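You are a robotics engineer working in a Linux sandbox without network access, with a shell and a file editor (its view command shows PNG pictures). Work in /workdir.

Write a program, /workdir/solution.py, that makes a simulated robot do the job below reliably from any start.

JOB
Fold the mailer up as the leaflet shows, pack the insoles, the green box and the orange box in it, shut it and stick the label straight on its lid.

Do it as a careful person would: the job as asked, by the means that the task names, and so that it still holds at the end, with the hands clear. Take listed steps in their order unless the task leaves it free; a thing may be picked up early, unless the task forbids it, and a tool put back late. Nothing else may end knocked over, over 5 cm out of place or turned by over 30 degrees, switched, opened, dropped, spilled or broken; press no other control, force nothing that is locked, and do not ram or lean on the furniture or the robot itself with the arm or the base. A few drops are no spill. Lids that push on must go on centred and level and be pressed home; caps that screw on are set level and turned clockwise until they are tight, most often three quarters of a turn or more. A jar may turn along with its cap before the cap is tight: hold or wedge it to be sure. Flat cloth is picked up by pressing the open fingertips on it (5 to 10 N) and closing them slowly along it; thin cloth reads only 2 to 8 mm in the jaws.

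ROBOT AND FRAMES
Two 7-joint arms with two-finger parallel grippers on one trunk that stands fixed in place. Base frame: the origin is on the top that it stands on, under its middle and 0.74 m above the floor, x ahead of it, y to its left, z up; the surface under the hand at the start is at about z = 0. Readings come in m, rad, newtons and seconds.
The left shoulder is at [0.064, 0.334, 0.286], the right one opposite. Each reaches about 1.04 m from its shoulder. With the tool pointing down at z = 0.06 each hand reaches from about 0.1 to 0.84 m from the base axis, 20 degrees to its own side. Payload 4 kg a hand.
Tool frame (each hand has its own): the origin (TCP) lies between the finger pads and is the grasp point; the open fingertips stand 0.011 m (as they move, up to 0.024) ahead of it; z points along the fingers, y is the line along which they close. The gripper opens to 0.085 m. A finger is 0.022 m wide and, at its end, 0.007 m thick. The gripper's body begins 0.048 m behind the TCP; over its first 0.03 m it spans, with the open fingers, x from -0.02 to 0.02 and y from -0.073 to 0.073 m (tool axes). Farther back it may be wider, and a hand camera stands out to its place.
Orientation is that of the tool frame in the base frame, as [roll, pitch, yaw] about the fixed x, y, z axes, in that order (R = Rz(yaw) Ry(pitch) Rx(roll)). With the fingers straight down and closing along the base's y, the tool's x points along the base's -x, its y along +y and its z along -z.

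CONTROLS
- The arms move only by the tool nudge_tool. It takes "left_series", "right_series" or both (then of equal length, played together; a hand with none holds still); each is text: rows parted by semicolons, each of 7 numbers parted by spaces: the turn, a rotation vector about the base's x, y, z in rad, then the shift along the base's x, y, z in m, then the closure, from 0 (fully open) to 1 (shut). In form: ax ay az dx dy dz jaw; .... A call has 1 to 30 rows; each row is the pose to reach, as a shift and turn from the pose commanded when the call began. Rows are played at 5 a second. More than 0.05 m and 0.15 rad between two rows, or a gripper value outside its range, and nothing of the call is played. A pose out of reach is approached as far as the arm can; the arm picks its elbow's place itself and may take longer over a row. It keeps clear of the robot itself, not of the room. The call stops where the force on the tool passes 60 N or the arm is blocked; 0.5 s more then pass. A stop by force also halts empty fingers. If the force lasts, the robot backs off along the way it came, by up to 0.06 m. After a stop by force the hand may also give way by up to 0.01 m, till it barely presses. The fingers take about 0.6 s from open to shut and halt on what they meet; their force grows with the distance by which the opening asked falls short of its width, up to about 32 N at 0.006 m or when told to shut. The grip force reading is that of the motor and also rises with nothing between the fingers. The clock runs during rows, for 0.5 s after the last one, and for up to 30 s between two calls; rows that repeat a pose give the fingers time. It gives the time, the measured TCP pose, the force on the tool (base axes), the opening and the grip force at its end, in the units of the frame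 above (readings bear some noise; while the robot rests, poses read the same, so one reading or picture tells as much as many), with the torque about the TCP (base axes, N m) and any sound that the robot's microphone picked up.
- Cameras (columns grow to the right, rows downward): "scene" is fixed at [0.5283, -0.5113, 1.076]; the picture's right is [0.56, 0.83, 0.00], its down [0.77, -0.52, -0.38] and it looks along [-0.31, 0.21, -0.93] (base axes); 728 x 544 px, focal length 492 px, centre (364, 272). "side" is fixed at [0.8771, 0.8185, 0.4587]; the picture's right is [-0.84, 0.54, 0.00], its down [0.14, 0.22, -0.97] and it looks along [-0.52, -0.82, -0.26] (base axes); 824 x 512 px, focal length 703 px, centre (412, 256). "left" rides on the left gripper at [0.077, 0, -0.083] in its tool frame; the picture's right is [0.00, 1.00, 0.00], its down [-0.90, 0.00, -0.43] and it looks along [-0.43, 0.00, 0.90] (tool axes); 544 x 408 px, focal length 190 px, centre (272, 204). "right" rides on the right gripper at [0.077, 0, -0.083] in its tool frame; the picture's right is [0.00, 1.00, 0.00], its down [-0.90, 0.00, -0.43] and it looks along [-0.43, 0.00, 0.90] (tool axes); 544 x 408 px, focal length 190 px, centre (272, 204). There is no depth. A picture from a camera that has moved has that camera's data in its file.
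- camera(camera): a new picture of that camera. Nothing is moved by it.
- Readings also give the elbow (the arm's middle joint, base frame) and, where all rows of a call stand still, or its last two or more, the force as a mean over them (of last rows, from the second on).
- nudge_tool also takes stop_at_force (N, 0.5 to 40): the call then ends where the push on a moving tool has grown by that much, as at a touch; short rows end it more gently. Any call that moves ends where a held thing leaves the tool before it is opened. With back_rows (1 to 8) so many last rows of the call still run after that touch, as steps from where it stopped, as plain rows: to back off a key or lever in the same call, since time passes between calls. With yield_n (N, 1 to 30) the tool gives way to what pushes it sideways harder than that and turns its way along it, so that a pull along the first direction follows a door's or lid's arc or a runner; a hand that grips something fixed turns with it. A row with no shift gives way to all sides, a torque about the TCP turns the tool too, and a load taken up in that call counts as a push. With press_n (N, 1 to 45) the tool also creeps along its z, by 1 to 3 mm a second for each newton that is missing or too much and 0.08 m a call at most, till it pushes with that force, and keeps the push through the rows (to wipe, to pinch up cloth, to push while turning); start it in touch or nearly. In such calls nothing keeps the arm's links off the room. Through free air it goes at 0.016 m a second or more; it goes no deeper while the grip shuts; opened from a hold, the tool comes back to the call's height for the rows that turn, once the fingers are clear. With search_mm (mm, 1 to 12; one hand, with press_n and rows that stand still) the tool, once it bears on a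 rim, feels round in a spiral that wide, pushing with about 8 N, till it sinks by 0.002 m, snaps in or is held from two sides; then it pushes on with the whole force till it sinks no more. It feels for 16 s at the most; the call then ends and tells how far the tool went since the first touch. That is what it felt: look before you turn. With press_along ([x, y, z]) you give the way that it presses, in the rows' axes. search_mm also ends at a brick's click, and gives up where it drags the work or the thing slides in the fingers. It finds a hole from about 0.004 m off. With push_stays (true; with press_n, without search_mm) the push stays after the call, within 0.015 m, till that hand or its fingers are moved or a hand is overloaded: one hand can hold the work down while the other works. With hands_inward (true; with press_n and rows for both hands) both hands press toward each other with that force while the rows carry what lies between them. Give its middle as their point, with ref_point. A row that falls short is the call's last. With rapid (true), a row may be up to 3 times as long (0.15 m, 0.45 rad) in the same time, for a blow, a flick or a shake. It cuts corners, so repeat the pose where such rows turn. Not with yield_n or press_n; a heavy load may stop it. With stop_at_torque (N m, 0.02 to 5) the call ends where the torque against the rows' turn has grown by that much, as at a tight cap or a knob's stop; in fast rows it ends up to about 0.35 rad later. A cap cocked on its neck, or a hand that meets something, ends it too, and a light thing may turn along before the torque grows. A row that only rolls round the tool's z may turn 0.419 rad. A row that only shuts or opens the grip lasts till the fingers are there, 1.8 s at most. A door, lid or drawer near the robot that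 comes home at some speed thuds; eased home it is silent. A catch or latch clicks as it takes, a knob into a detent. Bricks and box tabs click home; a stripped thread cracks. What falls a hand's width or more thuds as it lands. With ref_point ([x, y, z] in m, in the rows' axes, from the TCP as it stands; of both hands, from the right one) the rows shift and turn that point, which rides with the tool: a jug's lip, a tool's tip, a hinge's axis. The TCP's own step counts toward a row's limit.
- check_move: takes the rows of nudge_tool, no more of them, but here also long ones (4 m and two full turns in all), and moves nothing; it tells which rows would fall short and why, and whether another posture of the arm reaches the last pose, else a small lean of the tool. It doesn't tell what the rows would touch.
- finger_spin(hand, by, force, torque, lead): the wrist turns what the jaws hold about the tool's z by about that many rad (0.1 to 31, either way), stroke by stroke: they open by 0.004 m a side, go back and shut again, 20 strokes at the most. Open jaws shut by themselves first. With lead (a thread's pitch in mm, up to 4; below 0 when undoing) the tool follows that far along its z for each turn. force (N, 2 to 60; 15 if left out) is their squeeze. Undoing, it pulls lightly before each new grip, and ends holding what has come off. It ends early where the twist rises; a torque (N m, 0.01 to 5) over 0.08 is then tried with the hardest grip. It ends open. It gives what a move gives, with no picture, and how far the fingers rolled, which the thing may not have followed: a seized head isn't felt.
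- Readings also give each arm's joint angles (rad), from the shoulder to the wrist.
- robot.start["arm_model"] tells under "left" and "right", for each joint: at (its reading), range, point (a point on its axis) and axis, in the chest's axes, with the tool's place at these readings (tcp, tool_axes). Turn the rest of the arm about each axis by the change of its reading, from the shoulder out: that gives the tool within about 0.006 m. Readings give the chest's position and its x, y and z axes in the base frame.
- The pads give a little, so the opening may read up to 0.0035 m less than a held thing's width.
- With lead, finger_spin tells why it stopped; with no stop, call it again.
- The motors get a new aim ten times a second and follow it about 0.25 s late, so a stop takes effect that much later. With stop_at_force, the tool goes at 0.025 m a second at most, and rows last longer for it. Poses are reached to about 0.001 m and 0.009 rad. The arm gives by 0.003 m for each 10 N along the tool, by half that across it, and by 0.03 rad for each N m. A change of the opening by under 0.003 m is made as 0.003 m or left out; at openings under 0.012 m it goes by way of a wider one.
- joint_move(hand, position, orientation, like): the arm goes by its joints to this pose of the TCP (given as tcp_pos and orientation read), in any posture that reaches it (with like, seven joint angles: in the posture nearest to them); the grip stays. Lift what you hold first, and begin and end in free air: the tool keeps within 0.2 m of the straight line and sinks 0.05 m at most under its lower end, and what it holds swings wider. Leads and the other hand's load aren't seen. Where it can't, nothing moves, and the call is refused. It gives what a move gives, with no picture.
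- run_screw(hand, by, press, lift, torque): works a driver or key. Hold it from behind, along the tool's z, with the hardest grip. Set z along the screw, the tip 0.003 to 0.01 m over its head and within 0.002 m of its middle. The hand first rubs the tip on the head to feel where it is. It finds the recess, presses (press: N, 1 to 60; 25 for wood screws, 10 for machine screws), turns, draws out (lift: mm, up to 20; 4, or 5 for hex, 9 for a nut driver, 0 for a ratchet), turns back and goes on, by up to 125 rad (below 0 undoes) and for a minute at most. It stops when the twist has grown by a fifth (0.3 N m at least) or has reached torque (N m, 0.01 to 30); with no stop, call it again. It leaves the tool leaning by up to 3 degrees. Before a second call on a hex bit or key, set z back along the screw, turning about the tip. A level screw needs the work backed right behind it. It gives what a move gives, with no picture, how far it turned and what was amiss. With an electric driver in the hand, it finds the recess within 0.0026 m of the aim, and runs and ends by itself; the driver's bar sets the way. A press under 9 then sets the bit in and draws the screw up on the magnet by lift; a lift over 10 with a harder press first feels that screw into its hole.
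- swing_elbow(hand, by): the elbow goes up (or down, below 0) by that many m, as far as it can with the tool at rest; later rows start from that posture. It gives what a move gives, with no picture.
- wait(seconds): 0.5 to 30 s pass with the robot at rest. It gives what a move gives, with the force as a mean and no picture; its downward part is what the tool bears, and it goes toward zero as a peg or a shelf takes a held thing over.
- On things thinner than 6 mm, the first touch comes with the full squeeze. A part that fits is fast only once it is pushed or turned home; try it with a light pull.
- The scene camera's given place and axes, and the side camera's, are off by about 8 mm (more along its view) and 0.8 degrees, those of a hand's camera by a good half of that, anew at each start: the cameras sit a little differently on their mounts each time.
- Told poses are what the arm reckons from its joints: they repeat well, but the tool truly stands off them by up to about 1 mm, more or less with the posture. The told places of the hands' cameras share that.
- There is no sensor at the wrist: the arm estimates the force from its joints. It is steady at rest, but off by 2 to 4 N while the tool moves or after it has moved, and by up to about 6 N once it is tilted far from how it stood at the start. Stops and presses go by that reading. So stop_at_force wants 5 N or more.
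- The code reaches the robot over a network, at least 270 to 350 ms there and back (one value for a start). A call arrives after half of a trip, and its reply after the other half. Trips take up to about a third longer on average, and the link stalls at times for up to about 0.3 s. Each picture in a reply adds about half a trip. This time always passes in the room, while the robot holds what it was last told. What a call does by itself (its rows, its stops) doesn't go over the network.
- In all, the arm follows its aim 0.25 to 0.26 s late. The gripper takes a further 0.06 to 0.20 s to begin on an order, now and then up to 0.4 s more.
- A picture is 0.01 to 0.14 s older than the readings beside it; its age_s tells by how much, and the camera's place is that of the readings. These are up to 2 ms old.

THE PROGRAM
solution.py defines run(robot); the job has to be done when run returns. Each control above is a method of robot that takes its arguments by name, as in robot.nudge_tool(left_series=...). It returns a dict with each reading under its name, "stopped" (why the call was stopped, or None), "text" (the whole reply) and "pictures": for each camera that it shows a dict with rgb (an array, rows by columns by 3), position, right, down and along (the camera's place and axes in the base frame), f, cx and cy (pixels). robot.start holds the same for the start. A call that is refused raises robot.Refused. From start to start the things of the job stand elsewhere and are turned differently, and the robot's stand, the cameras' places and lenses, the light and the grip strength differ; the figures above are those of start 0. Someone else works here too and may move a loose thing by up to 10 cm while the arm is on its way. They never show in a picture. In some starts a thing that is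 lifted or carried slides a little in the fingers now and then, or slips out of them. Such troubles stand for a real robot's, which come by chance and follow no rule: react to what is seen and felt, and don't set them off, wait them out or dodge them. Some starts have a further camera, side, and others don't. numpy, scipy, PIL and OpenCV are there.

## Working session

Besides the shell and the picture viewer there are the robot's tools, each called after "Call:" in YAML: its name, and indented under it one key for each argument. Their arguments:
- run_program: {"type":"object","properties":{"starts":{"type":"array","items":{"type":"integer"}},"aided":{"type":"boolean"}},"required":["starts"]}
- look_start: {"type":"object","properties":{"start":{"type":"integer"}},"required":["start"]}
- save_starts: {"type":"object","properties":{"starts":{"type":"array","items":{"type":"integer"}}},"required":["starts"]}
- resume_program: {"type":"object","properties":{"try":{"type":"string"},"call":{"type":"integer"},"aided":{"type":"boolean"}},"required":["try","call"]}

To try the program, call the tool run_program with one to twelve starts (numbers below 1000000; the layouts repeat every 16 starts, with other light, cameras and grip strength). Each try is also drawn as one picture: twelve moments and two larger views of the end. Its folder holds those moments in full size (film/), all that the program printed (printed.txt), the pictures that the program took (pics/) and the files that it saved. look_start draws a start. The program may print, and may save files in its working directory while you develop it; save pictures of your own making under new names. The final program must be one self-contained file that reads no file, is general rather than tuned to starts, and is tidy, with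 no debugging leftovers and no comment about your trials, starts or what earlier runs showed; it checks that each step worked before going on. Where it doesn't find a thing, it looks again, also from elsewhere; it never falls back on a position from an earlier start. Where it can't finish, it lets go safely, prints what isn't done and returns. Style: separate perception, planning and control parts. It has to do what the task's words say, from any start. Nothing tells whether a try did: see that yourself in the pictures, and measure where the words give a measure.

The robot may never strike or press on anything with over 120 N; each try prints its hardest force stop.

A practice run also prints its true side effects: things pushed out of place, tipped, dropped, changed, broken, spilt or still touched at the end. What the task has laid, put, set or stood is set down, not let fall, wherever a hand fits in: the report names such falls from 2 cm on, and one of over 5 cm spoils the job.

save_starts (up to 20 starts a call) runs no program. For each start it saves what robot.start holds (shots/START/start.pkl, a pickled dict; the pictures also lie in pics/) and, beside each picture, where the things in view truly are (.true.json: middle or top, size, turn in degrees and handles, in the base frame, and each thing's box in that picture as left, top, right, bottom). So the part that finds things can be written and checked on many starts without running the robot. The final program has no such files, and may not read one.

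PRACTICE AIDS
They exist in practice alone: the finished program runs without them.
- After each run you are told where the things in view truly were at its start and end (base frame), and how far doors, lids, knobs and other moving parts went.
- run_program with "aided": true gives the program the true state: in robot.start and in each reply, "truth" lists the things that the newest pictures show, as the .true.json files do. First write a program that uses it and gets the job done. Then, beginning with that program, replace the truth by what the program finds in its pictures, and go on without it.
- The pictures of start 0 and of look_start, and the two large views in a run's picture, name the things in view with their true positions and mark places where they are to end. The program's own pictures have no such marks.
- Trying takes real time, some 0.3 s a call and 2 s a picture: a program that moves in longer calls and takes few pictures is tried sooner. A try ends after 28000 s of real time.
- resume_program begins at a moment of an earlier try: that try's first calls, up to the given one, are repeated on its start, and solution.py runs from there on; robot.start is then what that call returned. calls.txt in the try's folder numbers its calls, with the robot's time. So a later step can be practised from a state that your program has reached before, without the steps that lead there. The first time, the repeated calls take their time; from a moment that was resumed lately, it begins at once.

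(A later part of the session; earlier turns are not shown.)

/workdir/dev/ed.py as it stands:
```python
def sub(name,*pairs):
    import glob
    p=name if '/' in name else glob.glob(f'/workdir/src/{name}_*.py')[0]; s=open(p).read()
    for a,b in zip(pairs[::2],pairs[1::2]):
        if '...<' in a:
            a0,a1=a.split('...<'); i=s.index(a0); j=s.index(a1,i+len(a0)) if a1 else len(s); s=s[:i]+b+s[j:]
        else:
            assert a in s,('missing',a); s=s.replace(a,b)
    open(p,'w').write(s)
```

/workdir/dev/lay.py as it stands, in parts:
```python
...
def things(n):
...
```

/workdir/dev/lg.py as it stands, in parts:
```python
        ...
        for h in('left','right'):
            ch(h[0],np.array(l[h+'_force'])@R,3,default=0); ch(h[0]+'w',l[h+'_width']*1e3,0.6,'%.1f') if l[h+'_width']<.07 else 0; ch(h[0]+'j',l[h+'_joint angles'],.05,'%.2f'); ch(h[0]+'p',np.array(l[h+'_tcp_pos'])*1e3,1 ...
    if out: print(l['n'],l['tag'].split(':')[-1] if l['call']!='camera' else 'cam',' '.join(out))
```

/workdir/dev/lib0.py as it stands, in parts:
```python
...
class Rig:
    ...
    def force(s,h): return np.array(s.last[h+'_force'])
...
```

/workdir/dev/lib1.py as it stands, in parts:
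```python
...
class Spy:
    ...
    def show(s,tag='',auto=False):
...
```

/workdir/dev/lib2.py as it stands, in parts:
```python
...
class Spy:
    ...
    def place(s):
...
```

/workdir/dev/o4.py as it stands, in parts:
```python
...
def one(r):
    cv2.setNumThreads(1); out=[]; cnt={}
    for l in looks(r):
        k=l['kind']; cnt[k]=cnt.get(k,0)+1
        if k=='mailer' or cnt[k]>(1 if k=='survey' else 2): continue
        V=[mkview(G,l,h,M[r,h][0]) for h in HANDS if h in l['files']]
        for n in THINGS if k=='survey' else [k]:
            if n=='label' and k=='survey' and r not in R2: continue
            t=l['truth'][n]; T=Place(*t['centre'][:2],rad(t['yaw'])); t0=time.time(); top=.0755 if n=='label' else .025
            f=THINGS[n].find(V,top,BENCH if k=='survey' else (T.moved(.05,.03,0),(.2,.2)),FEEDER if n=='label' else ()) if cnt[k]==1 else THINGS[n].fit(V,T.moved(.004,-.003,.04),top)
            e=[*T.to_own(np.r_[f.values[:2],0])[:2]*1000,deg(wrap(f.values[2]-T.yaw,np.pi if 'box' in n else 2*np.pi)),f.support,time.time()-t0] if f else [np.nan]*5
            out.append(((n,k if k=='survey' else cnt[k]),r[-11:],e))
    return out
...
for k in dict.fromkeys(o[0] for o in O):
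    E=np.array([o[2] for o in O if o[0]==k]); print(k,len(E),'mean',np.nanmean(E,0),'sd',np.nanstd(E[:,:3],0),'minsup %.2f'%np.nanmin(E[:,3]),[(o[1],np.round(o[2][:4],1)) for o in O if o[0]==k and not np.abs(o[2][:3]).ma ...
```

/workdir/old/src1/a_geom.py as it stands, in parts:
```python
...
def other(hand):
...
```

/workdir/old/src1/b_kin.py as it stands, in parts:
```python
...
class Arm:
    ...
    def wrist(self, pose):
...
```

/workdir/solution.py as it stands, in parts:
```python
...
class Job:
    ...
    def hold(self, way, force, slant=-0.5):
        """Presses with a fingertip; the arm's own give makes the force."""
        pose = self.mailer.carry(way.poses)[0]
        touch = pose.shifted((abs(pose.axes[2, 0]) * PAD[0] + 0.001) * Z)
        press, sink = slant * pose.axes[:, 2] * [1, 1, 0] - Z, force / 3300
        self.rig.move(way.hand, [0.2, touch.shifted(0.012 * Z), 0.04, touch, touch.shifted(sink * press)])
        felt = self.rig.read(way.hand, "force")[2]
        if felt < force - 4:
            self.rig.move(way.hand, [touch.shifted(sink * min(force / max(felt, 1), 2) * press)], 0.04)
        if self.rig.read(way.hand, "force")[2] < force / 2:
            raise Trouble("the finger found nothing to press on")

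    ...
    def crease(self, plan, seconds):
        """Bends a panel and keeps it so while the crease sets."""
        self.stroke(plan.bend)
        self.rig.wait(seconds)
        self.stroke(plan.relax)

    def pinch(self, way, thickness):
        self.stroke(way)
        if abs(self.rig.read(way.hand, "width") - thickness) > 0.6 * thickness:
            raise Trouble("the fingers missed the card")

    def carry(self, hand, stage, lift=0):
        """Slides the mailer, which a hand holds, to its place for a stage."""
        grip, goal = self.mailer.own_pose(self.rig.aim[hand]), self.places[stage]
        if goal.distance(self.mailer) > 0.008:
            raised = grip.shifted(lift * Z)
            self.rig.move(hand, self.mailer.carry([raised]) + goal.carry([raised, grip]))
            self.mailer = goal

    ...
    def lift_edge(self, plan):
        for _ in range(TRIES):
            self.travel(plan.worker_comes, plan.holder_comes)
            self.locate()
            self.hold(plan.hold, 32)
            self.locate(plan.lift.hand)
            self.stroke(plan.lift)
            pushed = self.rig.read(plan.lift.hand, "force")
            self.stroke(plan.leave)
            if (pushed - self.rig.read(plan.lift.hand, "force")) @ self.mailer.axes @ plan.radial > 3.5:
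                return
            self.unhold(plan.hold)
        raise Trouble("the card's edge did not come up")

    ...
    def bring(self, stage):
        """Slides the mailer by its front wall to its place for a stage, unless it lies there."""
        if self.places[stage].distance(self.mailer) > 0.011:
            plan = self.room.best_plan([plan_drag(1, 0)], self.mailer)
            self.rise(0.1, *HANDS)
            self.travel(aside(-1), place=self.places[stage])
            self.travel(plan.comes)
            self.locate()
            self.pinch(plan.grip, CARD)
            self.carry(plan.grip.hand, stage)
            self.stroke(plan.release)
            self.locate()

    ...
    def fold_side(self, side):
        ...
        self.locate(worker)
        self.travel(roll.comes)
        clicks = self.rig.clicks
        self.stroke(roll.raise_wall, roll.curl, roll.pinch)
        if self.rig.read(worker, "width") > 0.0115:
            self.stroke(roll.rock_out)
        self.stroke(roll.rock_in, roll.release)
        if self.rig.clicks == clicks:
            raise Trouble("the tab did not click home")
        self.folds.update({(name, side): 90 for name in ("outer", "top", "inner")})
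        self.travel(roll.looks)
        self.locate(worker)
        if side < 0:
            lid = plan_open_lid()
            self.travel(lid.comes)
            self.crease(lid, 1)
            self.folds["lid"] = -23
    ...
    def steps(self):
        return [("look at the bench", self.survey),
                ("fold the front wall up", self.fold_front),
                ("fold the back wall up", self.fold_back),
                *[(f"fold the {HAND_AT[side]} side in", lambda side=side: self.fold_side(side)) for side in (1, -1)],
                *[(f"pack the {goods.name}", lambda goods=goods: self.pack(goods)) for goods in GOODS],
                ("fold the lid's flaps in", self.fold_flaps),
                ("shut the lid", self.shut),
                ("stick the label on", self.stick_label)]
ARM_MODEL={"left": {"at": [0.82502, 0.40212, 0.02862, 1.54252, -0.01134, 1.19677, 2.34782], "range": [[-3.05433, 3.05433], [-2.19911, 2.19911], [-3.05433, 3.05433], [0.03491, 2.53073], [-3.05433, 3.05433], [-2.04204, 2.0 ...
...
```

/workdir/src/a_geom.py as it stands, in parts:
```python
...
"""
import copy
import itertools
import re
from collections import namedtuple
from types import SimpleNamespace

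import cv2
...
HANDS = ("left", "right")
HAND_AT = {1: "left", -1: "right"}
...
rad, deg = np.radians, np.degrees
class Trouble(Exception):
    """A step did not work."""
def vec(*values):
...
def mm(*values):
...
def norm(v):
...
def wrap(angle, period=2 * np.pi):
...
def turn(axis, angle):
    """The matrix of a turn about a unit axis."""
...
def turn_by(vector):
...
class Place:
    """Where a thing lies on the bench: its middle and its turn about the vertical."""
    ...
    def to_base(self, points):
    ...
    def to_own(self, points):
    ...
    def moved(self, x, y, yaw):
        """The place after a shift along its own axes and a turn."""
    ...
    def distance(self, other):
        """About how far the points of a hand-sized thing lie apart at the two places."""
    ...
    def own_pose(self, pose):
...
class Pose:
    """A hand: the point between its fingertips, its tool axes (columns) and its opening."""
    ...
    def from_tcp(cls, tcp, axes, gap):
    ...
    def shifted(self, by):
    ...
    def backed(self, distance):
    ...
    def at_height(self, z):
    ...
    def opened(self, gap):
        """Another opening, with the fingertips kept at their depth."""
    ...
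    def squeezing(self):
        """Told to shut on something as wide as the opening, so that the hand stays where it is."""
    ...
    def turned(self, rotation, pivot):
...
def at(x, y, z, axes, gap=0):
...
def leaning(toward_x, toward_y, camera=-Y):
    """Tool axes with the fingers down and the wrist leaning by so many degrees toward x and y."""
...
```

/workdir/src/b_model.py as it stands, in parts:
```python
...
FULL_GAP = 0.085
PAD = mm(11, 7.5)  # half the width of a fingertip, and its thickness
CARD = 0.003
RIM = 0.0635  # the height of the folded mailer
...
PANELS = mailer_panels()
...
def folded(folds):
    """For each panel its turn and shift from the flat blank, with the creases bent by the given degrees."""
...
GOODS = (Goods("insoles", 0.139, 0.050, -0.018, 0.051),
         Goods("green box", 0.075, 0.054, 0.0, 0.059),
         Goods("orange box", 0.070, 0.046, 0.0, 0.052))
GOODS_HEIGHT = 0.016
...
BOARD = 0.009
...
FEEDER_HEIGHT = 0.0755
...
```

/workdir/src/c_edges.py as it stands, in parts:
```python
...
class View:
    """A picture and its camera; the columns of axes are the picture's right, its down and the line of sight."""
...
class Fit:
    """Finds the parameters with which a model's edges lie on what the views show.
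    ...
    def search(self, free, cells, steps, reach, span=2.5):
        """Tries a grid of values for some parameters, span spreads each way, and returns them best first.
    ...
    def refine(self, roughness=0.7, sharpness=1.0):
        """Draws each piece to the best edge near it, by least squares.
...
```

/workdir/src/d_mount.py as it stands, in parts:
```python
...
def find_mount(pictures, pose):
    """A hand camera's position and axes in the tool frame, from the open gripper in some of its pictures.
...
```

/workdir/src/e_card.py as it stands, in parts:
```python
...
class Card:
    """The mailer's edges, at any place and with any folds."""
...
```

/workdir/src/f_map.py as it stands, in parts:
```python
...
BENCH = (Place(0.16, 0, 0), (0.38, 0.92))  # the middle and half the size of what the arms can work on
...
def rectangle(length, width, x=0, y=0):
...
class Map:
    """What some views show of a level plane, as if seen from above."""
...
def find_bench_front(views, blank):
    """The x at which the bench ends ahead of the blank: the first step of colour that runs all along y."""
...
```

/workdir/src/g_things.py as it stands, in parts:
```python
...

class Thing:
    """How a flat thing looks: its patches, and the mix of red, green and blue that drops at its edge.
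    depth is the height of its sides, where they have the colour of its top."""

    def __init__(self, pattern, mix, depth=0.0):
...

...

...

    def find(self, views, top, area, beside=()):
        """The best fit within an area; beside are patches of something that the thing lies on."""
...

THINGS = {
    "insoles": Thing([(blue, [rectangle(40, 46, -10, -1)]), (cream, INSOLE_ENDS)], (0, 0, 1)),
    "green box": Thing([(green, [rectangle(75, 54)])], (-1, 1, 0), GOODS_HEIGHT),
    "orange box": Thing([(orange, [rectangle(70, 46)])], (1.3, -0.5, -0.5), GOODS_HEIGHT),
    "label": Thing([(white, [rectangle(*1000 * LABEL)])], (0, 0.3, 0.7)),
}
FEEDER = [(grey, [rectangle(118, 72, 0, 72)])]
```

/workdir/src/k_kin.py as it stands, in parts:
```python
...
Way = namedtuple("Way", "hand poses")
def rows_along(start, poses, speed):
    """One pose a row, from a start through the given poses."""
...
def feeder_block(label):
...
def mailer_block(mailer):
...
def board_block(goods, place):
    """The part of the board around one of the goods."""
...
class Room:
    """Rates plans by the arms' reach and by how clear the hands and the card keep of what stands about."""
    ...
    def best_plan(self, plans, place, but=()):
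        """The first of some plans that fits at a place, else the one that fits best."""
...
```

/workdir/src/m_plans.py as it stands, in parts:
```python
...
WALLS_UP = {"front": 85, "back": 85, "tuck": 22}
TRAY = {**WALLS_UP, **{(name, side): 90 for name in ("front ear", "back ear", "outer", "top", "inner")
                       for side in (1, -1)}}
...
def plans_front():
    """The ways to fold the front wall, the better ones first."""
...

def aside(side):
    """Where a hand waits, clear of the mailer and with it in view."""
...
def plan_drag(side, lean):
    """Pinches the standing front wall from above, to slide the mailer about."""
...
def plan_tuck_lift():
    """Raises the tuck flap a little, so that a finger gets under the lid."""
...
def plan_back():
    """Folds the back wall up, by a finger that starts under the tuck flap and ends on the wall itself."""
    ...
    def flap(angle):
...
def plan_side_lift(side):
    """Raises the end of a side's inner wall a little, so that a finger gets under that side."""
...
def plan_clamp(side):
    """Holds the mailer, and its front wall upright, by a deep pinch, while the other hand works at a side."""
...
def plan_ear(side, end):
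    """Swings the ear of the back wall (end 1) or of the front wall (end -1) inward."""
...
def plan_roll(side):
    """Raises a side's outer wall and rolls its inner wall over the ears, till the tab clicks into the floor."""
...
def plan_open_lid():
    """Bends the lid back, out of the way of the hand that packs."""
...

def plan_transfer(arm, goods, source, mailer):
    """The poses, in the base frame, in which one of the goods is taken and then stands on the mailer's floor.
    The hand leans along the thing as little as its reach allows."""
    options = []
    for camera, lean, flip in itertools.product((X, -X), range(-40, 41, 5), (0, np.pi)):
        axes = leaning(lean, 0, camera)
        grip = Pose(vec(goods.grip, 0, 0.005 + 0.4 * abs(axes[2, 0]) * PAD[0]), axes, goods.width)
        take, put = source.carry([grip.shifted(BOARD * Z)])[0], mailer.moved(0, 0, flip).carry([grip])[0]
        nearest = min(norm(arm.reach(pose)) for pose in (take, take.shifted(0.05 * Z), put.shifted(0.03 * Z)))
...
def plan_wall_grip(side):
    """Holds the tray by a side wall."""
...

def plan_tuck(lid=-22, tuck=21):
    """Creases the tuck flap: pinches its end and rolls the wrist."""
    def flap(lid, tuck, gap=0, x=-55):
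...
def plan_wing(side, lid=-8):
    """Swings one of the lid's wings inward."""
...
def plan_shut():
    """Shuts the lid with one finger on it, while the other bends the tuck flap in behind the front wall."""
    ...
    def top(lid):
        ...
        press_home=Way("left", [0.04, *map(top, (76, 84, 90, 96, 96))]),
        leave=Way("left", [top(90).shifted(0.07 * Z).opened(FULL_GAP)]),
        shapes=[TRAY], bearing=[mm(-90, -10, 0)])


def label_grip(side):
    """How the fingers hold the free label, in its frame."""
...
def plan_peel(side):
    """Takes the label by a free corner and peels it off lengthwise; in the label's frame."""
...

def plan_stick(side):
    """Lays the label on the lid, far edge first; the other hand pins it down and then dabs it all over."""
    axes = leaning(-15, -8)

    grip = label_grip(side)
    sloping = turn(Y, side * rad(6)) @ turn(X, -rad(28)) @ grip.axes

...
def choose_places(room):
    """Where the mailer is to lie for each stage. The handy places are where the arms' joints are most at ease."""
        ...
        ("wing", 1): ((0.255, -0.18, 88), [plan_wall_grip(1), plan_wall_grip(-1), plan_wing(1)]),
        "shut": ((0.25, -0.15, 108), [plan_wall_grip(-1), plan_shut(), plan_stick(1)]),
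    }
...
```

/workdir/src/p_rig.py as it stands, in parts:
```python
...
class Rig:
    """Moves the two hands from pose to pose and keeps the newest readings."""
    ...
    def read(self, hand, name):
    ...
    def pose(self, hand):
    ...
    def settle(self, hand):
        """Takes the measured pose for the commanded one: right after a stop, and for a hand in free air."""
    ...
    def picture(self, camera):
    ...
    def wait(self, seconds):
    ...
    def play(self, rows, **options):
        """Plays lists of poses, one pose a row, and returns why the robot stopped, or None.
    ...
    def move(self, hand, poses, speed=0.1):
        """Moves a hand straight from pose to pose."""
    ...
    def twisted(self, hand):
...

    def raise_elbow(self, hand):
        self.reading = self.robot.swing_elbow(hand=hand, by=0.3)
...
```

View /workdir/v/a.png

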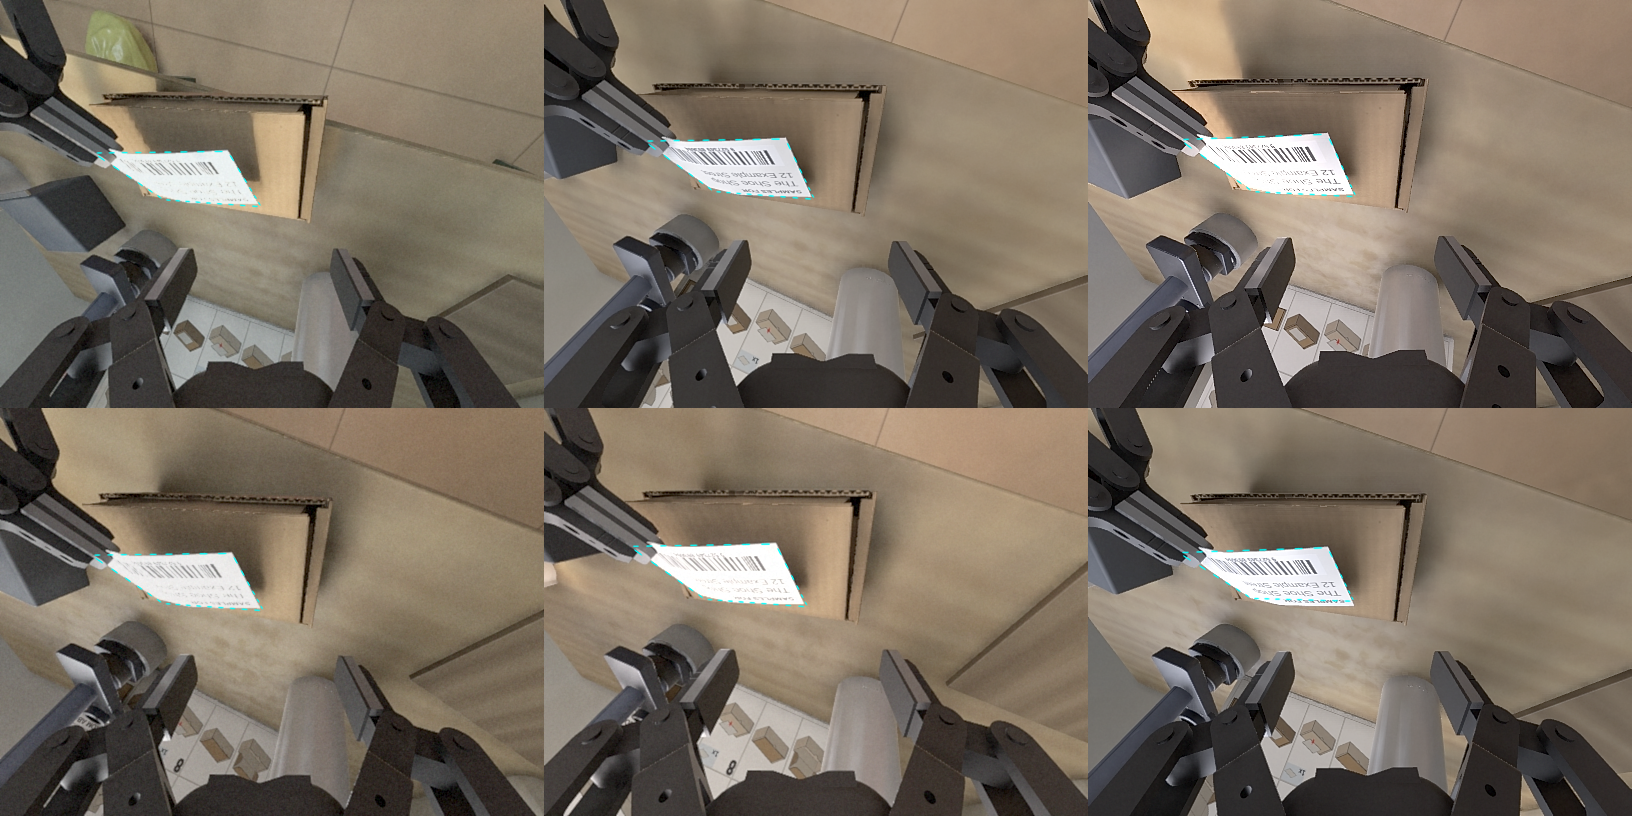

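```bash
cd /workdir && cat dev/tt.py && cat > src/h_eyes.py <<'E'


# ======================================================================================================
# Perception: what the job asks to see
# ======================================================================================================

Sighting = namedtuple("Sighting", "place top")


class Eyes:
    """Finds the things in pictures of the hand cameras. What is not found comes back as None."""

    def __init__(self, first_pictures):
        self.card = Card()
        self.open_pictures = {hand: [first_pictures[hand]] if hand in first_pictures else [] for hand in HANDS}
        self.mounts = {}

    def calibrate(self, hand, picture, pose):
        """Learns where a camera sits, from one more picture with its gripper open."""
        self.open_pictures[hand].append(picture)
        self.mounts[hand] = find_mount(self.open_pictures[hand], pose)

    def view(self, hand, picture, poses):
        pose, (position, axes) = poses[hand], self.mounts[hand]
        balls = [hand_balls(poses[each])[:GRIPPER_BALLS if each == hand else None] for each in HANDS]
        return View(picture, pose.tcp + pose.axes @ position, pose.axes @ axes, np.vstack(balls))

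    def find_blank(self, views):
        """The place of the flat mailer, anywhere on the bench."""
        matches = Map(views, CARD, *BENCH).matches([(kraft, [panel.outline for panel in PANELS.values()])], 90, 4)
        fit = max((self.card.fit(views, place, {}) for place, _ in matches), key=lambda fit: fit.score)
        return Place(*fit.values[:3]) if fit.support > 0.38 else None

    def find_mailer(self, views, place, folds, changes):
        """The mailer's place, near where it was, and the angles of the folds that were meant to change."""
        fit = self.card.fit(views, place, {**folds, **changes}, changes)
        others = [self.card.fit(views, place, folds, changes)] if changes else []
        if max(each.support for each in (fit, *others)) < 0.46:
            others.append(self.card.fit(views, place, {**folds, **changes}, changes, widely=True))
        fit = max(fit, *others, fit, key=lambda each: each.score + 0.05 * abs(fit.score) * (each is fit))
        angles = dict(zip(self.card.names[1:], fit.values[3:]))
        return Place(*fit.values[:3]) if fit.support > 0.38 else None, {name: angles[name] for name in changes}

    @staticmethod
    def find_thing(name, views, top, around=None):
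        """One of the goods or the label, with its top at about a height, around a place or anywhere."""
        on_feeder = name == "label" and top == FEEDER_HEIGHT
        fit = THINGS[name].find(views, top, (around, (0.2, 0.2)) if around else BENCH, FEEDER if on_feeder else ())
        return Sighting(Place(*fit.values[:3]), fit.values[3]) if fit and fit.support > 0.3 else None

    @staticmethod
    def find_held_label(views, hand, grip):
        """How the fingers hold the label, in its frame, given the hand's pose and the grip that was meant."""
        label = THINGS["label"]

        def model(values):
            sag = turn_by(vec(*values[3:], 0))
            return Place(*values[:3]).to_base(label.flat - grip.tip + HELD_OFFSET) @ (hand.axes @ grip.axes.T @ sag).T + hand.tip

        fit = Fit(views, model, label.evidence, [0, 0, 0, *HELD_SAG], [0.004, 0.004, 0.15, 0.015, 0.015])
        fit.search([0, 1, 2], 3, 11, 40)
        fit.refine()
        x, y, yaw = fit.values[:3]
        return grip.shifted(-vec(x, y, 0)).turned(turn(Z, -yaw), grip.tip) if fit.support > 0.35 else None
E
PYTHONPATH=dev python3 - <<'E'
from ed import sub
sub('g','''    def fit(self, views, place, top, spreads=(0.005, 0.005, 0.08)):
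        """Fits the thing, lying with its top at a height, near a place."""
        fit = Fit(views, lambda values: Place(*values).to_base(self.flat) + top * Z, self.evidence,
                  [*place.origin[:2], place.yaw], spreads)
        fit.search([0, 1, 2], 2, 9, 30)
''','''    def fit(self, views, place, top):
        """Fits the thing near a place and with its top near a height."""
        fit = Fit(views, lambda values: Place(*values[:3]).to_base(self.flat) + values[3] * Z, self.evidence,
                  [*place.origin[:2], place.yaw, top], [0.006, 0.006, 0.08, 0.005])
        fit.search([0, 1, 2, 3], 2, 7, 40)
''','''FEEDER = [(grey, [rectangle(118, 72, 0, 72)])]
''','''FEEDER = [(grey, [rectangle(118, 72, 0, 72)])]

# A label that is held by a corner curves; this shift and these turns about its x and y give the nearest plane.
HELD_OFFSET, HELD_SAG = mm(0, 3, 0), rad([-4, -7.5])
''')
sub('d','    return (position + fit.values[:3], turn_by(fit.values[3:]) @ axes), fit.support','    return position + fit.values[:3], turn_by(fit.values[3:]) @ axes')
sub('b','''def hand_balls(pose):
    """Balls (x, y, z, radius) that together cover a hand and its wrist."""''','''GRIPPER_BALLS = 9


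def hand_balls(pose):
    """Balls (x, y, z, radius) that together cover a hand: first its gripper, then its wrist and camera."""''')
E
cd dev && sed -i 's/f.support,time.time()-t0\] if f else \[np.nan\]\*5/(f.values[3]-top)*1e3,f.support,time.time()-t0] if f else [np.nan]*6/; s/np.nanstd(E\[:,:3\],0)/np.nanstd(E[:,:4],0)/; s/np.nanmin(E\[:,3\])/np.nanmin(E[:,4])/; s/max()<4.5/max()<(8 if k[1]=="survey" else 3)/' o4.py && python3 - <<'E'
s=open('o4.py').read()
s=s.replace("        for n in THINGS if","        if cnt[k]==2: V=V+PV\n        PV=V\n        for n in THINGS if").replace(" if cnt[k]==1 else THINGS[n].fit(V,T.moved(.004,-.003,.04),top)","")
open('o4.py','w').write(s)
E
OMP_NUM_THREADS=1 python3 o4.py
```

```text
from ds import *
import time,sys; from multiprocessing import Pool
G=code(); globals().update(G); MT=pickle.load(open('mounts3.pkl','rb')); np.set_printoptions(precision=1,suppress=True,linewidth=220); card=Card(); cv2.setNumThreads(1)
def one(r):
    R=[]; rng=np.random.default_rng(int(r[-2:])); last=np.zeros(19)
    for k,l in enumerate(looks(r)):
        if l['kind']!='mailer': continue
        V=[mkview(G,l,h,MT[r,h][0]) for h in l['files']]; x=tvals(G,l); T=Place(*x[:3]); fresh=[n for n,a,b in zip(card.names[1:],x[3:],last[3:]) if abs(a-b)>8]; last=x
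        folds={n:a+rng.normal()*(6 if n in fresh else 1.5) for n,a in zip(card.names[1:],x[3:]) if abs(a)>1.5 or n=='lid' and x[4]>9}
        f=card.fit(V,T.moved(*rng.uniform(-1,1,3)*[.008,.008,.05]),folds,fresh); e=[*T.to_own(vec(*f.values[:2],0))[:2]*1000,deg(wrap(f.values[2]-x[2]))]
        a=rng.uniform(0,6.3); g=card.fit(V,T.moved(*vec(np.cos(a),np.sin(a))*rng.uniform(.025,.06),rng.normal()*.1),folds,fresh)
        R.append((key(l),r[-11:],k,e,f.support,g.support if Place(*g.values[:3]).distance(T)>.005 else 0,f.doubts[:3]*[1e3,1e3,57],{AB[n]:(f.values-x)[3+i] for i,n in enumerate(card.names[1:]) if n in fresh}))
    return R
if __name__=='__main__':
    t=time.time()
    with Pool(2) as p: R=sum(p.map(one,[r for r in RUNS if (r,'left') in MT],1),[])
    print(len(R),time.time()-t); D={}
    for r in R: D.setdefault(r[0],[]).append(r)
    for k,v in sorted(D.items(),key=lambda kv:(kv[0][:2],np.mean([r[2] for r in kv[1]]))):
        if len(v)<4: continue
        e=np.array([r[3] for r in v]); F={}
        for r in v:
            for n,d in r[7].items(): F.setdefault(n,[]).append(abs(d))
        print(k[:34].ljust(34),len(v),'max',abs(e).max(0),'d',np.max([r[6] for r in v],0),'sup %.2f %.2f / %.2f'%(np.median([r[4] for r in v]),min(r[4] for r in v),max(r[5] for r in v)),*['%s%.0f'%(n,max(d)) for n,d in F.items() if len(d)>3],*[f'{r[1][:3]}_{r[1][-2:]}:{r[2]}' for r in v if max(map(abs,r[3]))>3][:3])
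('insoles', 'survey') 31 mean [-0.32 -1.26 -0.13  1.18  0.5   0.65] sd [1.91 1.83 0.87 1.45] minsup 0.42 []
('green box', 'survey') 31 mean [-0.45  1.   -0.57 -0.28  0.67  0.82] sd [2.21 1.93 1.26 1.38] minsup 0.56 []
('orange box', 'survey') 31 mean [-0.47  0.21 -0.52  0.62  0.7   0.62] sd [1.79 1.85 1.19 1.3 ] minsup 0.65 []
('insoles', 1) 8 mean [-0.51  0.33  0.35  1.87  0.55  0.21] sd [0.73 0.39 0.35 0.27] minsup 0.50 []
('insoles', 2) 8 mean [-0.5   0.39  0.35  1.4   0.55  0.37] sd [0.66 0.35 0.37 0.17] minsup 0.51 []
('green box', 1) 8 mean [ 0.65  0.1   0.06 -2.    0.69  0.27] sd [1.86 0.38 0.35 0.93] minsup 0.62 []
('green box', 2) 8 mean [ 0.6   0.01  0.01 -1.81  0.71  0.5 ] sd [1.56 0.26 0.29 0.71] minsup 0.60 []
('orange box', 1) 8 mean [ 0.62 -0.06 -0.05 -0.35  0.7   0.2 ] sd [1.22 0.36 0.4  0.93] minsup 0.66 []
('orange box', 2) 8 mean [ 0.62 -0.13 -0.05 -0.77  0.74  0.38] sd [1.13 0.42 0.32 0.79] minsup 0.68 []
('label', 1) 7 mean [-0.68 -0.95 -0.03  2.66  0.81  0.16] sd [0.3  0.52 0.27 0.43] minsup 0.79 []
('label', 2) 7 mean [-0.32 -0.55 -0.07  0.83  0.7   0.26] sd [0.35 0.49 0.27 0.36] minsup 0.66 []
('label', 'survey') 10 mean [-1.31 -2.06  0.28  2.03  0.68  0.48] sd [1.1  1.44 0.57 2.  ] minsup 0.57 []
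```

```bash
cd /workdir && cp -r src src_bak1 && PYTHONPATH=dev python3 - <<'E'
from ed import sub
sub('g','''    def fit(self, views, place, top):
        """Fits the thing near a place and with its top near a height."""''','''    def fit(self, views, place, top, slack):
        """Fits the thing near a place, and with its top within about some slack of a height."""''','[0.006, 0.006, 0.08, 0.005]','[0.006, 0.006, 0.08, slack]',
'    def find(self, views, top, area...<THINGS = {','''    def find(self, views, around, top, slack, beside=()):
        """The thing's place and top, around a place or else anywhere; beside are patches of what it lies on."""
        plane = Map(views, top - self.depth / 2, *((around, (0.2, 0.2)) if around else BENCH))
        matches = [match for match in plane.matches([*self.pattern, *beside], 24, 6) if match[1] > 0.42]
        fit = max((self.fit(views, place, top, slack) for place, score in matches if score > 0.85 * matches[0][1]),
                  key=lambda fit: fit.score, default=None)
        return Sighting(Place(*fit.values[:3]), fit.values[3]) if fit and fit.support > 0.3 else None


''','''class Thing:''','''Sighting = namedtuple("Sighting", "place top")


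class Thing:''','''======


Sighting''','''======

Sighting''')
sub('h','''Sighting = namedtuple("Sighting", "place top")

''','','''    @staticmethod
    def find_thing(...<    @staticmethod
    def find_held''','''    @staticmethod
    def find_goods(views, goods, foot=BOARD, around=None):
        return THINGS[goods.name].find(views, around, foot + GOODS_HEIGHT, 0.005)

    @staticmethod
    def find_label(views, around=None):
        """The place of the label on its feeder."""
        seen = THINGS["label"].find(views, around, FEEDER_HEIGHT, 0, FEEDER)
        return seen and seen.place

    @staticmethod
    def find_stuck_label(views, mailer):
        seen = THINGS["label"].find(views, mailer, RIM, 0)
        return seen and seen.place

''','''        fit = max(fit, *others, fit, key=lambda each: each.score + 0.05 * abs(fit.score) * (each is fit))
''','''        fit = max([other for other in others if other.score > 1.05 * fit.score] + [fit], key=lambda fit: fit.score)
''')
sub('m','''def plan_stick(side):
    """Lays the label on the lid, far edge first; the other hand pins it down and then dabs it all over."""
    axes = leaning(-15, -8)

    grip = label_grip(side)
''','''def plan_stick(grip):
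    """Lays the label, held in a grip, on the lid, far edge first; the other hand pins it and dabs it all over."""
    axes, side = leaning(-15, -8), np.sign(grip.tip[0])
''','plan_stick(1)','plan_stick(label_grip(1))',
'''def plan_transfer(arm, goods, source, mailer):''','''def plan_transfer(arm, goods, seen, mailer):''',
'''    options = []
    for camera, lean''','''    foot = min((0, BOARD, BOARD + GOODS_HEIGHT), key=lambda level: abs(level + GOODS_HEIGHT - seen.top))
    options = []
    for camera, lean''','source.carry([grip.shifted(BOARD * Z)])','seen.place.carry([grip.shifted(foot * Z)])')
E
cat > src/s_job.py <<'E'


# ======================================================================================================
# Control: the job
# ======================================================================================================

TRIES = 4


def both(name, angle):
    return {(name, side): angle for side in (1, -1)}


class Job:
    """Each step begins with the hands free, skips what is done already, and raises Trouble where a check fails."""

    def __init__(self, robot):
        self.rig = Rig(robot)
        self.room = Room(self.rig.arms)
        self.eyes = Eyes(robot.start["pictures"])
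        self.mailer = self.label = None
        self.folds = {}
        self.goods = {}
        self.packed = []
        self.peeled = False
        self.places = {}

    # ---- looking

    def views(self, *hands):
        poses = {hand: self.rig.pose(hand) for hand in HANDS}
        return [self.eyes.view(hand, self.rig.picture(hand), poses) for hand in hands or HANDS]

    def locate(self, *hands, folded={}, within=12):
        """Finds the mailer anew, and checks the angles of what has just been folded."""
        place, angles = self.eyes.find_mailer(self.views(*hands), self.mailer, self.folds, folded)
        if place is None:
            raise Trouble("the mailer is not where it was")
        moved, self.mailer = place.distance(self.mailer), place
        amiss = {name: angle for name, angle in angles.items() if abs(angle - folded[name]) > within}
        self.folds.update({**folded, **amiss})
        if amiss:
            raise Trouble("; ".join(f"the fold {name} is at {angle:.0f} degrees" for name, angle in amiss.items()))
        if moved > 0.025:
            raise Trouble("the mailer has moved")

    def lacks(self, name, angle):
        return self.folds.get(name, 0) < angle

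    def survey(self):
        """Finds all that is still needed, from one pair of places after another."""
        for stations in survey_stations(self.rig.aim):
            for hand, pose in stations.items():
                self.rig.repose(hand, pose)
                self.rig.move(hand, [pose])
                self.eyes.calibrate(hand, self.rig.picture(hand), self.rig.pose(hand))
            missing = self.look_around(self.views())
            if not missing:
                self.places = choose_places(self.room)
                return
        raise Trouble("not found: " + ", ".join(missing))

    def look_around(self, views):
        """Notes where the things are, and returns the names of those that the views do not show."""
        if self.folds:
            mailer, _ = self.eyes.find_mailer(views, self.mailer, self.folds, {})
        elif mailer := self.eyes.find_blank(views):
            self.room.bench_front = find_bench_front(views, mailer)
        label = self.label if self.peeled else self.eyes.find_label(views)
        self.goods = {goods: self.eyes.find_goods(views, goods) for goods in GOODS if goods not in self.packed}
        missing = [goods.name for goods, seen in self.goods.items() if not seen]
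        missing += [name for name, place in (("mailer", mailer), ("label", label)) if not place]
        if not missing:
            self.mailer, self.label = mailer, label
            self.room.things["feeder"] = feeder_block(label)
            for goods, seen in self.goods.items():
                self.room.things.setdefault(goods.name, board_block(goods, seen.place))
        return missing

    # ---- moves in the mailer's frame

    def travel(self, *ways, place=None):
        self.rig.travel(**{way.hand: (place or self.mailer).carry(way.poses) for way in ways})

    def stroke(self, *ways, place=None):
        for way in ways:
            self.rig.move(way.hand, (place or self.mailer).carry(way.poses))

    def repose(self, way, swivel=0, place=None):
        self.rig.repose(way.hand, (place or self.mailer).carry(way.poses)[0], swivel)

    def rise(self, height, *hands):
        goals = {hand: [self.rig.aim[hand].at_height(height)] for hand in hands if self.rig.aim[hand].tip[2] < height}
        self.rig.travel(**goals)

    def step_aside(self, side):
        way = aside(side)
        self.travel(way)
        if self.rig.twisted(way.hand):
            self.repose(way)

    def hold(self, way, force, slant=-0.5):
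        """Presses with a fingertip; the arm's own give makes the force."""
        pose = self.mailer.carry(way.poses)[0]
        touch = pose.shifted((abs(pose.axes[2, 0]) * PAD[0] + 0.001) * Z)
        press, sink = slant * pose.axes[:, 2] * [1, 1, 0] - Z, force / 3300
        self.rig.move(way.hand, [0.2, touch.shifted(0.012 * Z), 0.04, touch, touch.shifted(sink * press)])
        felt = self.rig.read(way.hand, "force")[2]
        if felt < force - 4:
            self.rig.move(way.hand, [touch.shifted(sink * min(force / max(felt, 1), 2) * press)], 0.04)
        if self.rig.read(way.hand, "force")[2] < force / 2:
            raise Trouble("the finger found nothing to press on")

    def unhold(self, way):
        aim = self.rig.aim[way.hand]
        self.rig.move(way.hand, [aim.shifted(0.025 * Z + 0.011 * aim.axes[:, 2] * [1, 1, 0])], 0.06)
        self.rig.settle(way.hand)

    def crease(self, plan, seconds):
        """Bends a panel and keeps it so while the crease sets."""
        self.stroke(plan.bend)
        self.rig.wait(seconds)
        self.stroke(plan.relax)

    def pinch(self, way, thickness):
        self.stroke(way)
        if abs(self.rig.read(way.hand, "width") - thickness) > 0.6 * thickness:
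            raise Trouble("the fingers missed the card")

    def carry(self, hand, stage, lift=0):
        """Slides the mailer, which a hand holds, to its place for a stage."""
        grip, goal = self.mailer.own_pose(self.rig.aim[hand]), self.places[stage]
        if goal.distance(self.mailer) > 0.008:
            raised = grip.shifted(lift * Z)
            self.rig.move(hand, self.mailer.carry([raised]) + goal.carry([raised, grip]))
            self.mailer = goal
            if self.rig.read(hand, "width") < 0.4 * CARD:
                raise Trouble("the mailer slipped from the fingers")

    # ---- the walls

    def lift_edge(self, plan):
        for _ in range(TRIES):
            self.travel(plan.worker_comes, plan.holder_comes)
            self.locate()
            self.hold(plan.hold, 32)
            self.locate(plan.lift.hand)
            self.stroke(plan.lift)
            pushed = self.rig.read(plan.lift.hand, "force")
            self.stroke(plan.leave)
            if (pushed - self.rig.read(plan.lift.hand, "force")) @ self.mailer.axes @ plan.radial > 3.5:
                return
            self.unhold(plan.hold)
        raise Trouble("the card's edge did not come up")

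    def fold_front(self):
        plan = self.room.best_plan(plans_front(), self.mailer)
        if self.lacks("front", 15):
            self.lift_edge(plan)
            self.folds["front"] = 23
        else:
            self.travel(plan.worker_comes, plan.holder_comes)
            self.hold(plan.hold, 32)
        self.crease(plan, 6)
        self.unhold(plan.hold)
        self.folds.update(both("front ear", -11))
        self.rise(0.1, *HANDS)
        self.locate(folded={"front": 84})

    def bring(self, stage):
        """Slides the mailer by its front wall to its place for a stage, unless it lies there."""
        if self.places[stage].distance(self.mailer) > 0.011:
            plan = plan_drag(1, 0)
            self.rise(0.1, *HANDS)
            self.travel(aside(-1), place=self.places[stage])
            self.travel(plan.comes)
            self.locate()
            self.pinch(plan.grip, CARD)
            self.carry(plan.grip.hand, stage)
            self.stroke(plan.release)
            self.locate()

    def fold_back(self):
        self.bring("back")
        lift, plan = plan_tuck_lift(), plan_back()
        self.repose(lift.ready, lift.swivel)
        if self.lacks("tuck", 15):
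            self.lift_edge(lift)
            self.folds["tuck"] = 23
            self.unhold(lift.hold)
        self.travel(plan.holder_comes, plan.worker_comes)
        self.locate(folded={"tuck": 23})
        self.hold(plan.hold, 34)
        self.crease(plan, 6)
        self.unhold(plan.hold)
        self.folds.update({"front": 80, "lid": 3, **both("back ear", -15)})
        self.rise(0.09, "right")
        self.step_aside(1)
        self.locate(folded={"back": 86})

    def fold_side(self, side):
        if self.lacks(("inner", side), 15):
            self.bring(("lift", side))
            lift = plan_side_lift(side)
            self.lift_edge(lift)
            self.folds["inner", side] = 23
            self.unhold(lift.hold)
        clamp, roll = plan_clamp(side), plan_roll(side)
        self.clamp(clamp, roll.looks)
        self.carry(clamp.grip.hand, ("roll", side), 0.004)
        self.travel(roll.looks)
        self.locate(HAND_AT[side])
        if self.lacks(("outer", side), 80):
            self.fold_ears(side, roll)
            self.roll_wall(side, roll)
        if side < 0:
            lid = plan_open_lid()
            self.travel(lid.comes)
            self.crease(lid, 1)
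        self.step_aside(side)
        self.carry(clamp.grip.hand, ("lift", -1) if side > 0 else "pack", 0.004)
        self.stroke(clamp.release)
        self.step_aside(-side)
        self.locate(folded={} if side > 0 else {"lid": -24})

    def clamp(self, plan, other_way):
        self.rise(0.1, *HANDS)
        for side, hand in HAND_AT.items():
            if self.rig.read(hand, "joint angles")[5] < 0:
                self.step_aside(side)
        self.travel(plan.comes, other_way)
        for hand in HANDS:
            self.rig.raise_elbow(hand)
        self.locate()
        self.pinch(plan.grip, CARD)
        self.folds["front"] = 90

    def fold_ears(self, side, roll):
        for name, end, seconds in (("back ear", 1, 7), ("front ear", -1, 3)):
            if self.lacks((name, side), 85):
                ear = plan_ear(side, end)
                self.travel(ear.comes)
                self.crease(ear, seconds)
        if side > 0:
            self.travel(roll.goes_behind)
            self.stroke(roll.right_back)
        self.travel(roll.looks)
        self.locate(HAND_AT[side], folded={("back ear", side): 92, ("front ear", side): 92})

    def roll_wall(self, side, roll):
        self.travel(roll.comes)
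        clicks = self.rig.clicks
        self.folds.update({("outer", side): 52, ("top", side): 50, ("inner", side): 45})
        self.stroke(roll.raise_wall, roll.curl, roll.pinch)
        if self.rig.read(HAND_AT[side], "width") > 0.0115:
            self.stroke(roll.rock_out)
        self.stroke(roll.rock_in, roll.release)
        if self.rig.clicks == clicks:
            raise Trouble("the tab did not click home")
        self.travel(roll.looks)
        self.folds["back"] = 89
        self.locate(HAND_AT[side], folded={(name, side): 90 for name in ("outer", "top", "inner")}, within=20)

    # ---- the goods

    def lies_in_mailer(self, goods, seen):
        corners = np.array([vec(x, y, 0) for x, y in rectangle(goods.length, goods.width / 2)])
        return bool(seen) and np.all(abs(self.mailer.to_own(seen.place.to_base(corners))) < mm(86, 50, 1))

    def pack(self, goods):
        if not self.lies_in_mailer(goods, self.goods[goods]):
            self.set_down(goods, self.pick_up(goods))
            seen = self.eyes.find_goods(self.views("right"), goods, CARD + GOODS_HEIGHT * len(self.packed), self.mailer)
            if not self.lies_in_mailer(goods, seen):
                raise Trouble("it does not lie in the mailer")
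        self.packed.append(goods)

    def come_over(self, goods):
        """Brings the open hand down over one of the goods, following it if it is moved; returns the transfer."""
        rig, near = self.rig, False
        for _ in range(2 * TRIES):
            was = self.goods[goods]
            take, _ = plan_transfer(rig.arms["right"], goods, was, self.mailer)
            over = take.opened(goods.width + 0.014).shifted(0.025 * Z) if near else take.opened(FULL_GAP).at_height(0.09)
            rig.travel(right=[rig.aim["right"].at_height(max(over.tip[2], rig.aim["right"].tip[2])), over])
            seen = self.eyes.find_goods(self.views("right"), goods, was.top - GOODS_HEIGHT, was.place)
            if not seen:
                break
            self.goods[goods] = seen
            moved = norm(seen.place.origin - was.place.origin) + 0.05 * abs(wrap(seen.place.yaw - was.place.yaw, np.pi))
            if near and moved < 0.006:
                return plan_transfer(rig.arms["right"], goods, seen, self.mailer)
            near = moved < 0.02
        raise Trouble("it is not where it was")

    def pick_up(self, goods):
        """Returns the pose, in the mailer's frame, in which the held thing would stand on its floor."""
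        rig = self.rig
        rig.travel(right=[Pose(self.mailer.to_base(mm(-200, -30, 120)), rig.aim["right"].axes, FULL_GAP)])
        take, put = self.come_over(goods)
        ajar = take.opened(goods.width + 0.014)
        rig.move("right", [ajar.shifted(0.02 * Z), ajar, take.opened(goods.width + 0.003), take.squeezing()], 0.06)
        width = self.held_width()
        rig.move("right", [take.opened(width).squeezing().at_height(0.1)], 0.12)
        self.held_width()
        return self.mailer.own_pose(put).opened(width).squeezing()

    def held_width(self):
        width = float(self.rig.read("right", "width"))
        if width < 0.012:
            raise Trouble("it is not between the fingers")
        return width

    def set_down(self, goods, put):
        rig = self.rig
        self.travel(Way("right", [put.at_height(0.1).shifted(mm(-200, -15, 0))]))
        self.held_width()
        self.travel(Way("right", [put.at_height(0.1)]))
        self.stroke(Way("right", [put.at_height(0.085)]))
        low = self.mailer.carry([put.shifted((0.035 if self.packed else 0.029) * Z)])
        rig.play({"right": rows_along(rig.aim["right"], low, 0.025)}, stop_at_force=6)
        rig.settle("right")
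        loose = Pose.from_tcp(rig.aim["right"].tcp, low[0].axes, goods.free)
        clear = loose.shifted(0.02 * Z).opened(goods.free + 0.008)
        rig.move("right", [loose, loose, loose, 0.04, clear, 0.2, clear.at_height(0.11)])

    # ---- the lid

    def fold_flaps(self, side):
        """Folds a wing in, and before the first wing the tuck flap."""
        wall, wing = plan_wall_grip(-side), plan_wing(side)
        self.step_aside(side)
        self.travel(wall.comes)
        self.locate()
        self.pinch(wall.grip, 0.010)
        self.carry(wall.grip.hand, ("wing", side))
        if self.lacks("tuck", 65):
            self.fold_tuck()
        self.travel(wing.comes)
        self.locate(folded={"lid": -10, "tuck": 82})
        self.crease(wing, 3)
        self.step_aside(side)
        self.locate(folded={("wing", side): 91, "lid": -13})
        self.carry(wall.grip.hand, ("wing", 1) if side < 0 else "shut")
        self.stroke(wall.release)

    def fold_tuck(self):
        plan = plan_tuck(self.folds["lid"], self.folds["tuck"])
        self.travel(plan.comes)
        self.rig.raise_elbow("right")
        self.locate()
        self.pinch(plan.grip, CARD)
        self.crease(plan, 4)
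        self.stroke(plan.release)
        self.folds["wing", -1] = -10

    def shut(self):
        plan = plan_shut()
        self.travel(plan.holder_comes, plan.worker_comes)
        self.repose(plan.ready, 0.3)
        self.locate()
        self.hold(plan.hold, 25, slant=0.5)
        self.locate()
        self.stroke(plan.catch, plan.guide, plan.press_home, plan.leave)
        self.rig.move("right", [self.rig.aim["right"].shifted(0.03 * Z)])
        self.travel(plan.looks)
        self.locate(folded={"lid": 91, "tuck": 89}, within=7)

    # ---- the label

    def peel_label(self):
        self.room.things["mailer"] = mailer_block(self.mailer)
        plan = self.room.best_plan([plan_peel(1)], self.label, but=["feeder"])
        self.rig.travel(left=[self.rig.aim["left"].at_height(0.2).shifted(0.1 * Y)])
        self.repose(plan.ready, place=self.label)
        label = self.eyes.find_label(self.views("left"), self.label)
        if not label:
            raise Trouble("the label is not where it was")
        self.label = label
        self.travel(plan.comes, place=label)
        label = self.eyes.find_label(self.views("left"), label)
        if not label or label.distance(self.label) > 0.006:
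            raise Trouble("the label has moved")
        self.stroke(plan.grip, plan.peel, place=self.label)
        return label_grip(plan.side)

    def stick_label(self):
        grip = self.peel_label()
        plan = plan_stick(grip)
        self.travel(plan.other_looks)
        self.locate("right")
        self.travel(plan.comes)
        grip = self.eyes.find_held_label(self.views("right"), self.rig.pose("left"), grip)
        if not grip:
            raise Trouble("the label is not between the fingers")
        self.peeled, plan = True, plan_stick(grip)
        self.stroke(plan.lay, plan.pin, plan.release, plan.dab)
        self.travel(plan.inspect)
        label = self.eyes.find_stuck_label(self.views("right"), self.mailer)
        if not label or norm(label.origin - self.mailer.origin) > 0.015:
            print("The label does not lie on the middle of the lid.")
        elif abs(wrap(label.yaw - self.mailer.yaw, np.pi)) > rad(5):
            print("The label does not lie straight.")

    # ---- the whole

    def steps(self):
        return [("fold the front wall up", self.fold_front),
                ("fold the back wall up", self.fold_back),
                *[(f"fold the {which} side in", partial(self.fold_side, side)) for which, side in (("first", 1), ("second", -1))],
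                *[(f"pack the {goods.name}", partial(self.pack, goods)) for goods in GOODS],
                *[(f"fold the {which} wing in", partial(self.fold_flaps, side)) for which, side in (("first", -1), ("second", 1))],
                ("shut the lid", self.shut),
                ("stick the label on", self.stick_label)]

    def attempt(self, name, step):
        """Tries a step; after a failure the hands let go, and all is looked at anew."""
        for count in range(TRIES):
            try:
                if count or not self.mailer:
                    self.survey()
                step()
                return True
            except (Trouble, self.rig.robot.Refused) as trouble:
                print(f"While trying to {name}: {trouble}")
                self.rig.let_go()
        return False


def run(robot):
    job = Job(robot)
    steps = job.steps()
    while steps and job.attempt(*steps[0]):
        steps.pop(0)
    print("Not done: " + "; ".join(name for name, _ in steps) if steps else "All steps are done.")
E
PYTHONPATH=dev python3 - <<'E'
from ed import sub
sub('a','from collections import namedtuple\n','from collections import namedtuple\nfrom functools import partial\n')
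sub('m','''def aside(side):''','''def survey_stations(hands):
    """Pairs of poses to look at the bench from: one hand over its middle, the other over its own side."""
    middle = 1 if abs(hands["left"].tip[1]) < abs(hands["right"].tip[1]) else -1
    return [{HAND_AT[-side]: at(x, -side * (480 + y), 300, leaning(20, 0, X), 85),
             HAND_AT[side]: at(x, -side * (20 + y), 300, leaning(20, 0, X), 85)}
            for side, x, y in ((middle, 330, 0), (middle, 370, 90), (-middle, 330, 0))]


def aside(side):''','''        leave=Way("left", [top(90).shifted(0.07 * Z).opened(FULL_GAP)]),
''','''        leave=Way("left", [top(90).shifted(0.07 * Z).opened(FULL_GAP)]),
        looks=Way("right", [at(-150, 0, 130, leaning(-20, -10, -X), 85)]),
''','def plan_tuck(lid=-22, tuck=21):','def plan_tuck(lid, tuck):')
sub('p','''    def raise_elbow(self, hand):''','''    def let_go(self):
        """Opens the fingers a little, draws each hand back along them and raises it, as far as it goes."""
        for hand in sorted(HANDS, key=lambda hand: self.read(hand, "force")[2] + self.read(hand, "finger_force")):
            self.settle(hand)
            now = self.pose(hand)
            loose = Pose.from_tcp(now.tcp, now.axes, min(now.gap + 0.015, FULL_GAP))
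            clear = loose.backed(0.09 * (loose.tip[2] < 0.25))
            for poses in ([loose] * 3, [clear], [0.2, clear.at_height(0.28)]):
                with contextlib.suppress(self.robot.Refused):
                    self.play({hand: rows_along(self.aim[hand], poses, 0.08)})

    def raise_elbow(self, hand):''')
sub('a','import copy\n','import contextlib\nimport copy\n')
E
cat dev/model.py | cut -c1-100
```

```text
ARM_MODEL={"left": {"at": [0.82502, 0.40212, 0.02862, 1.54252, -0.01134, 1.19677, 2.34782], "range":
```

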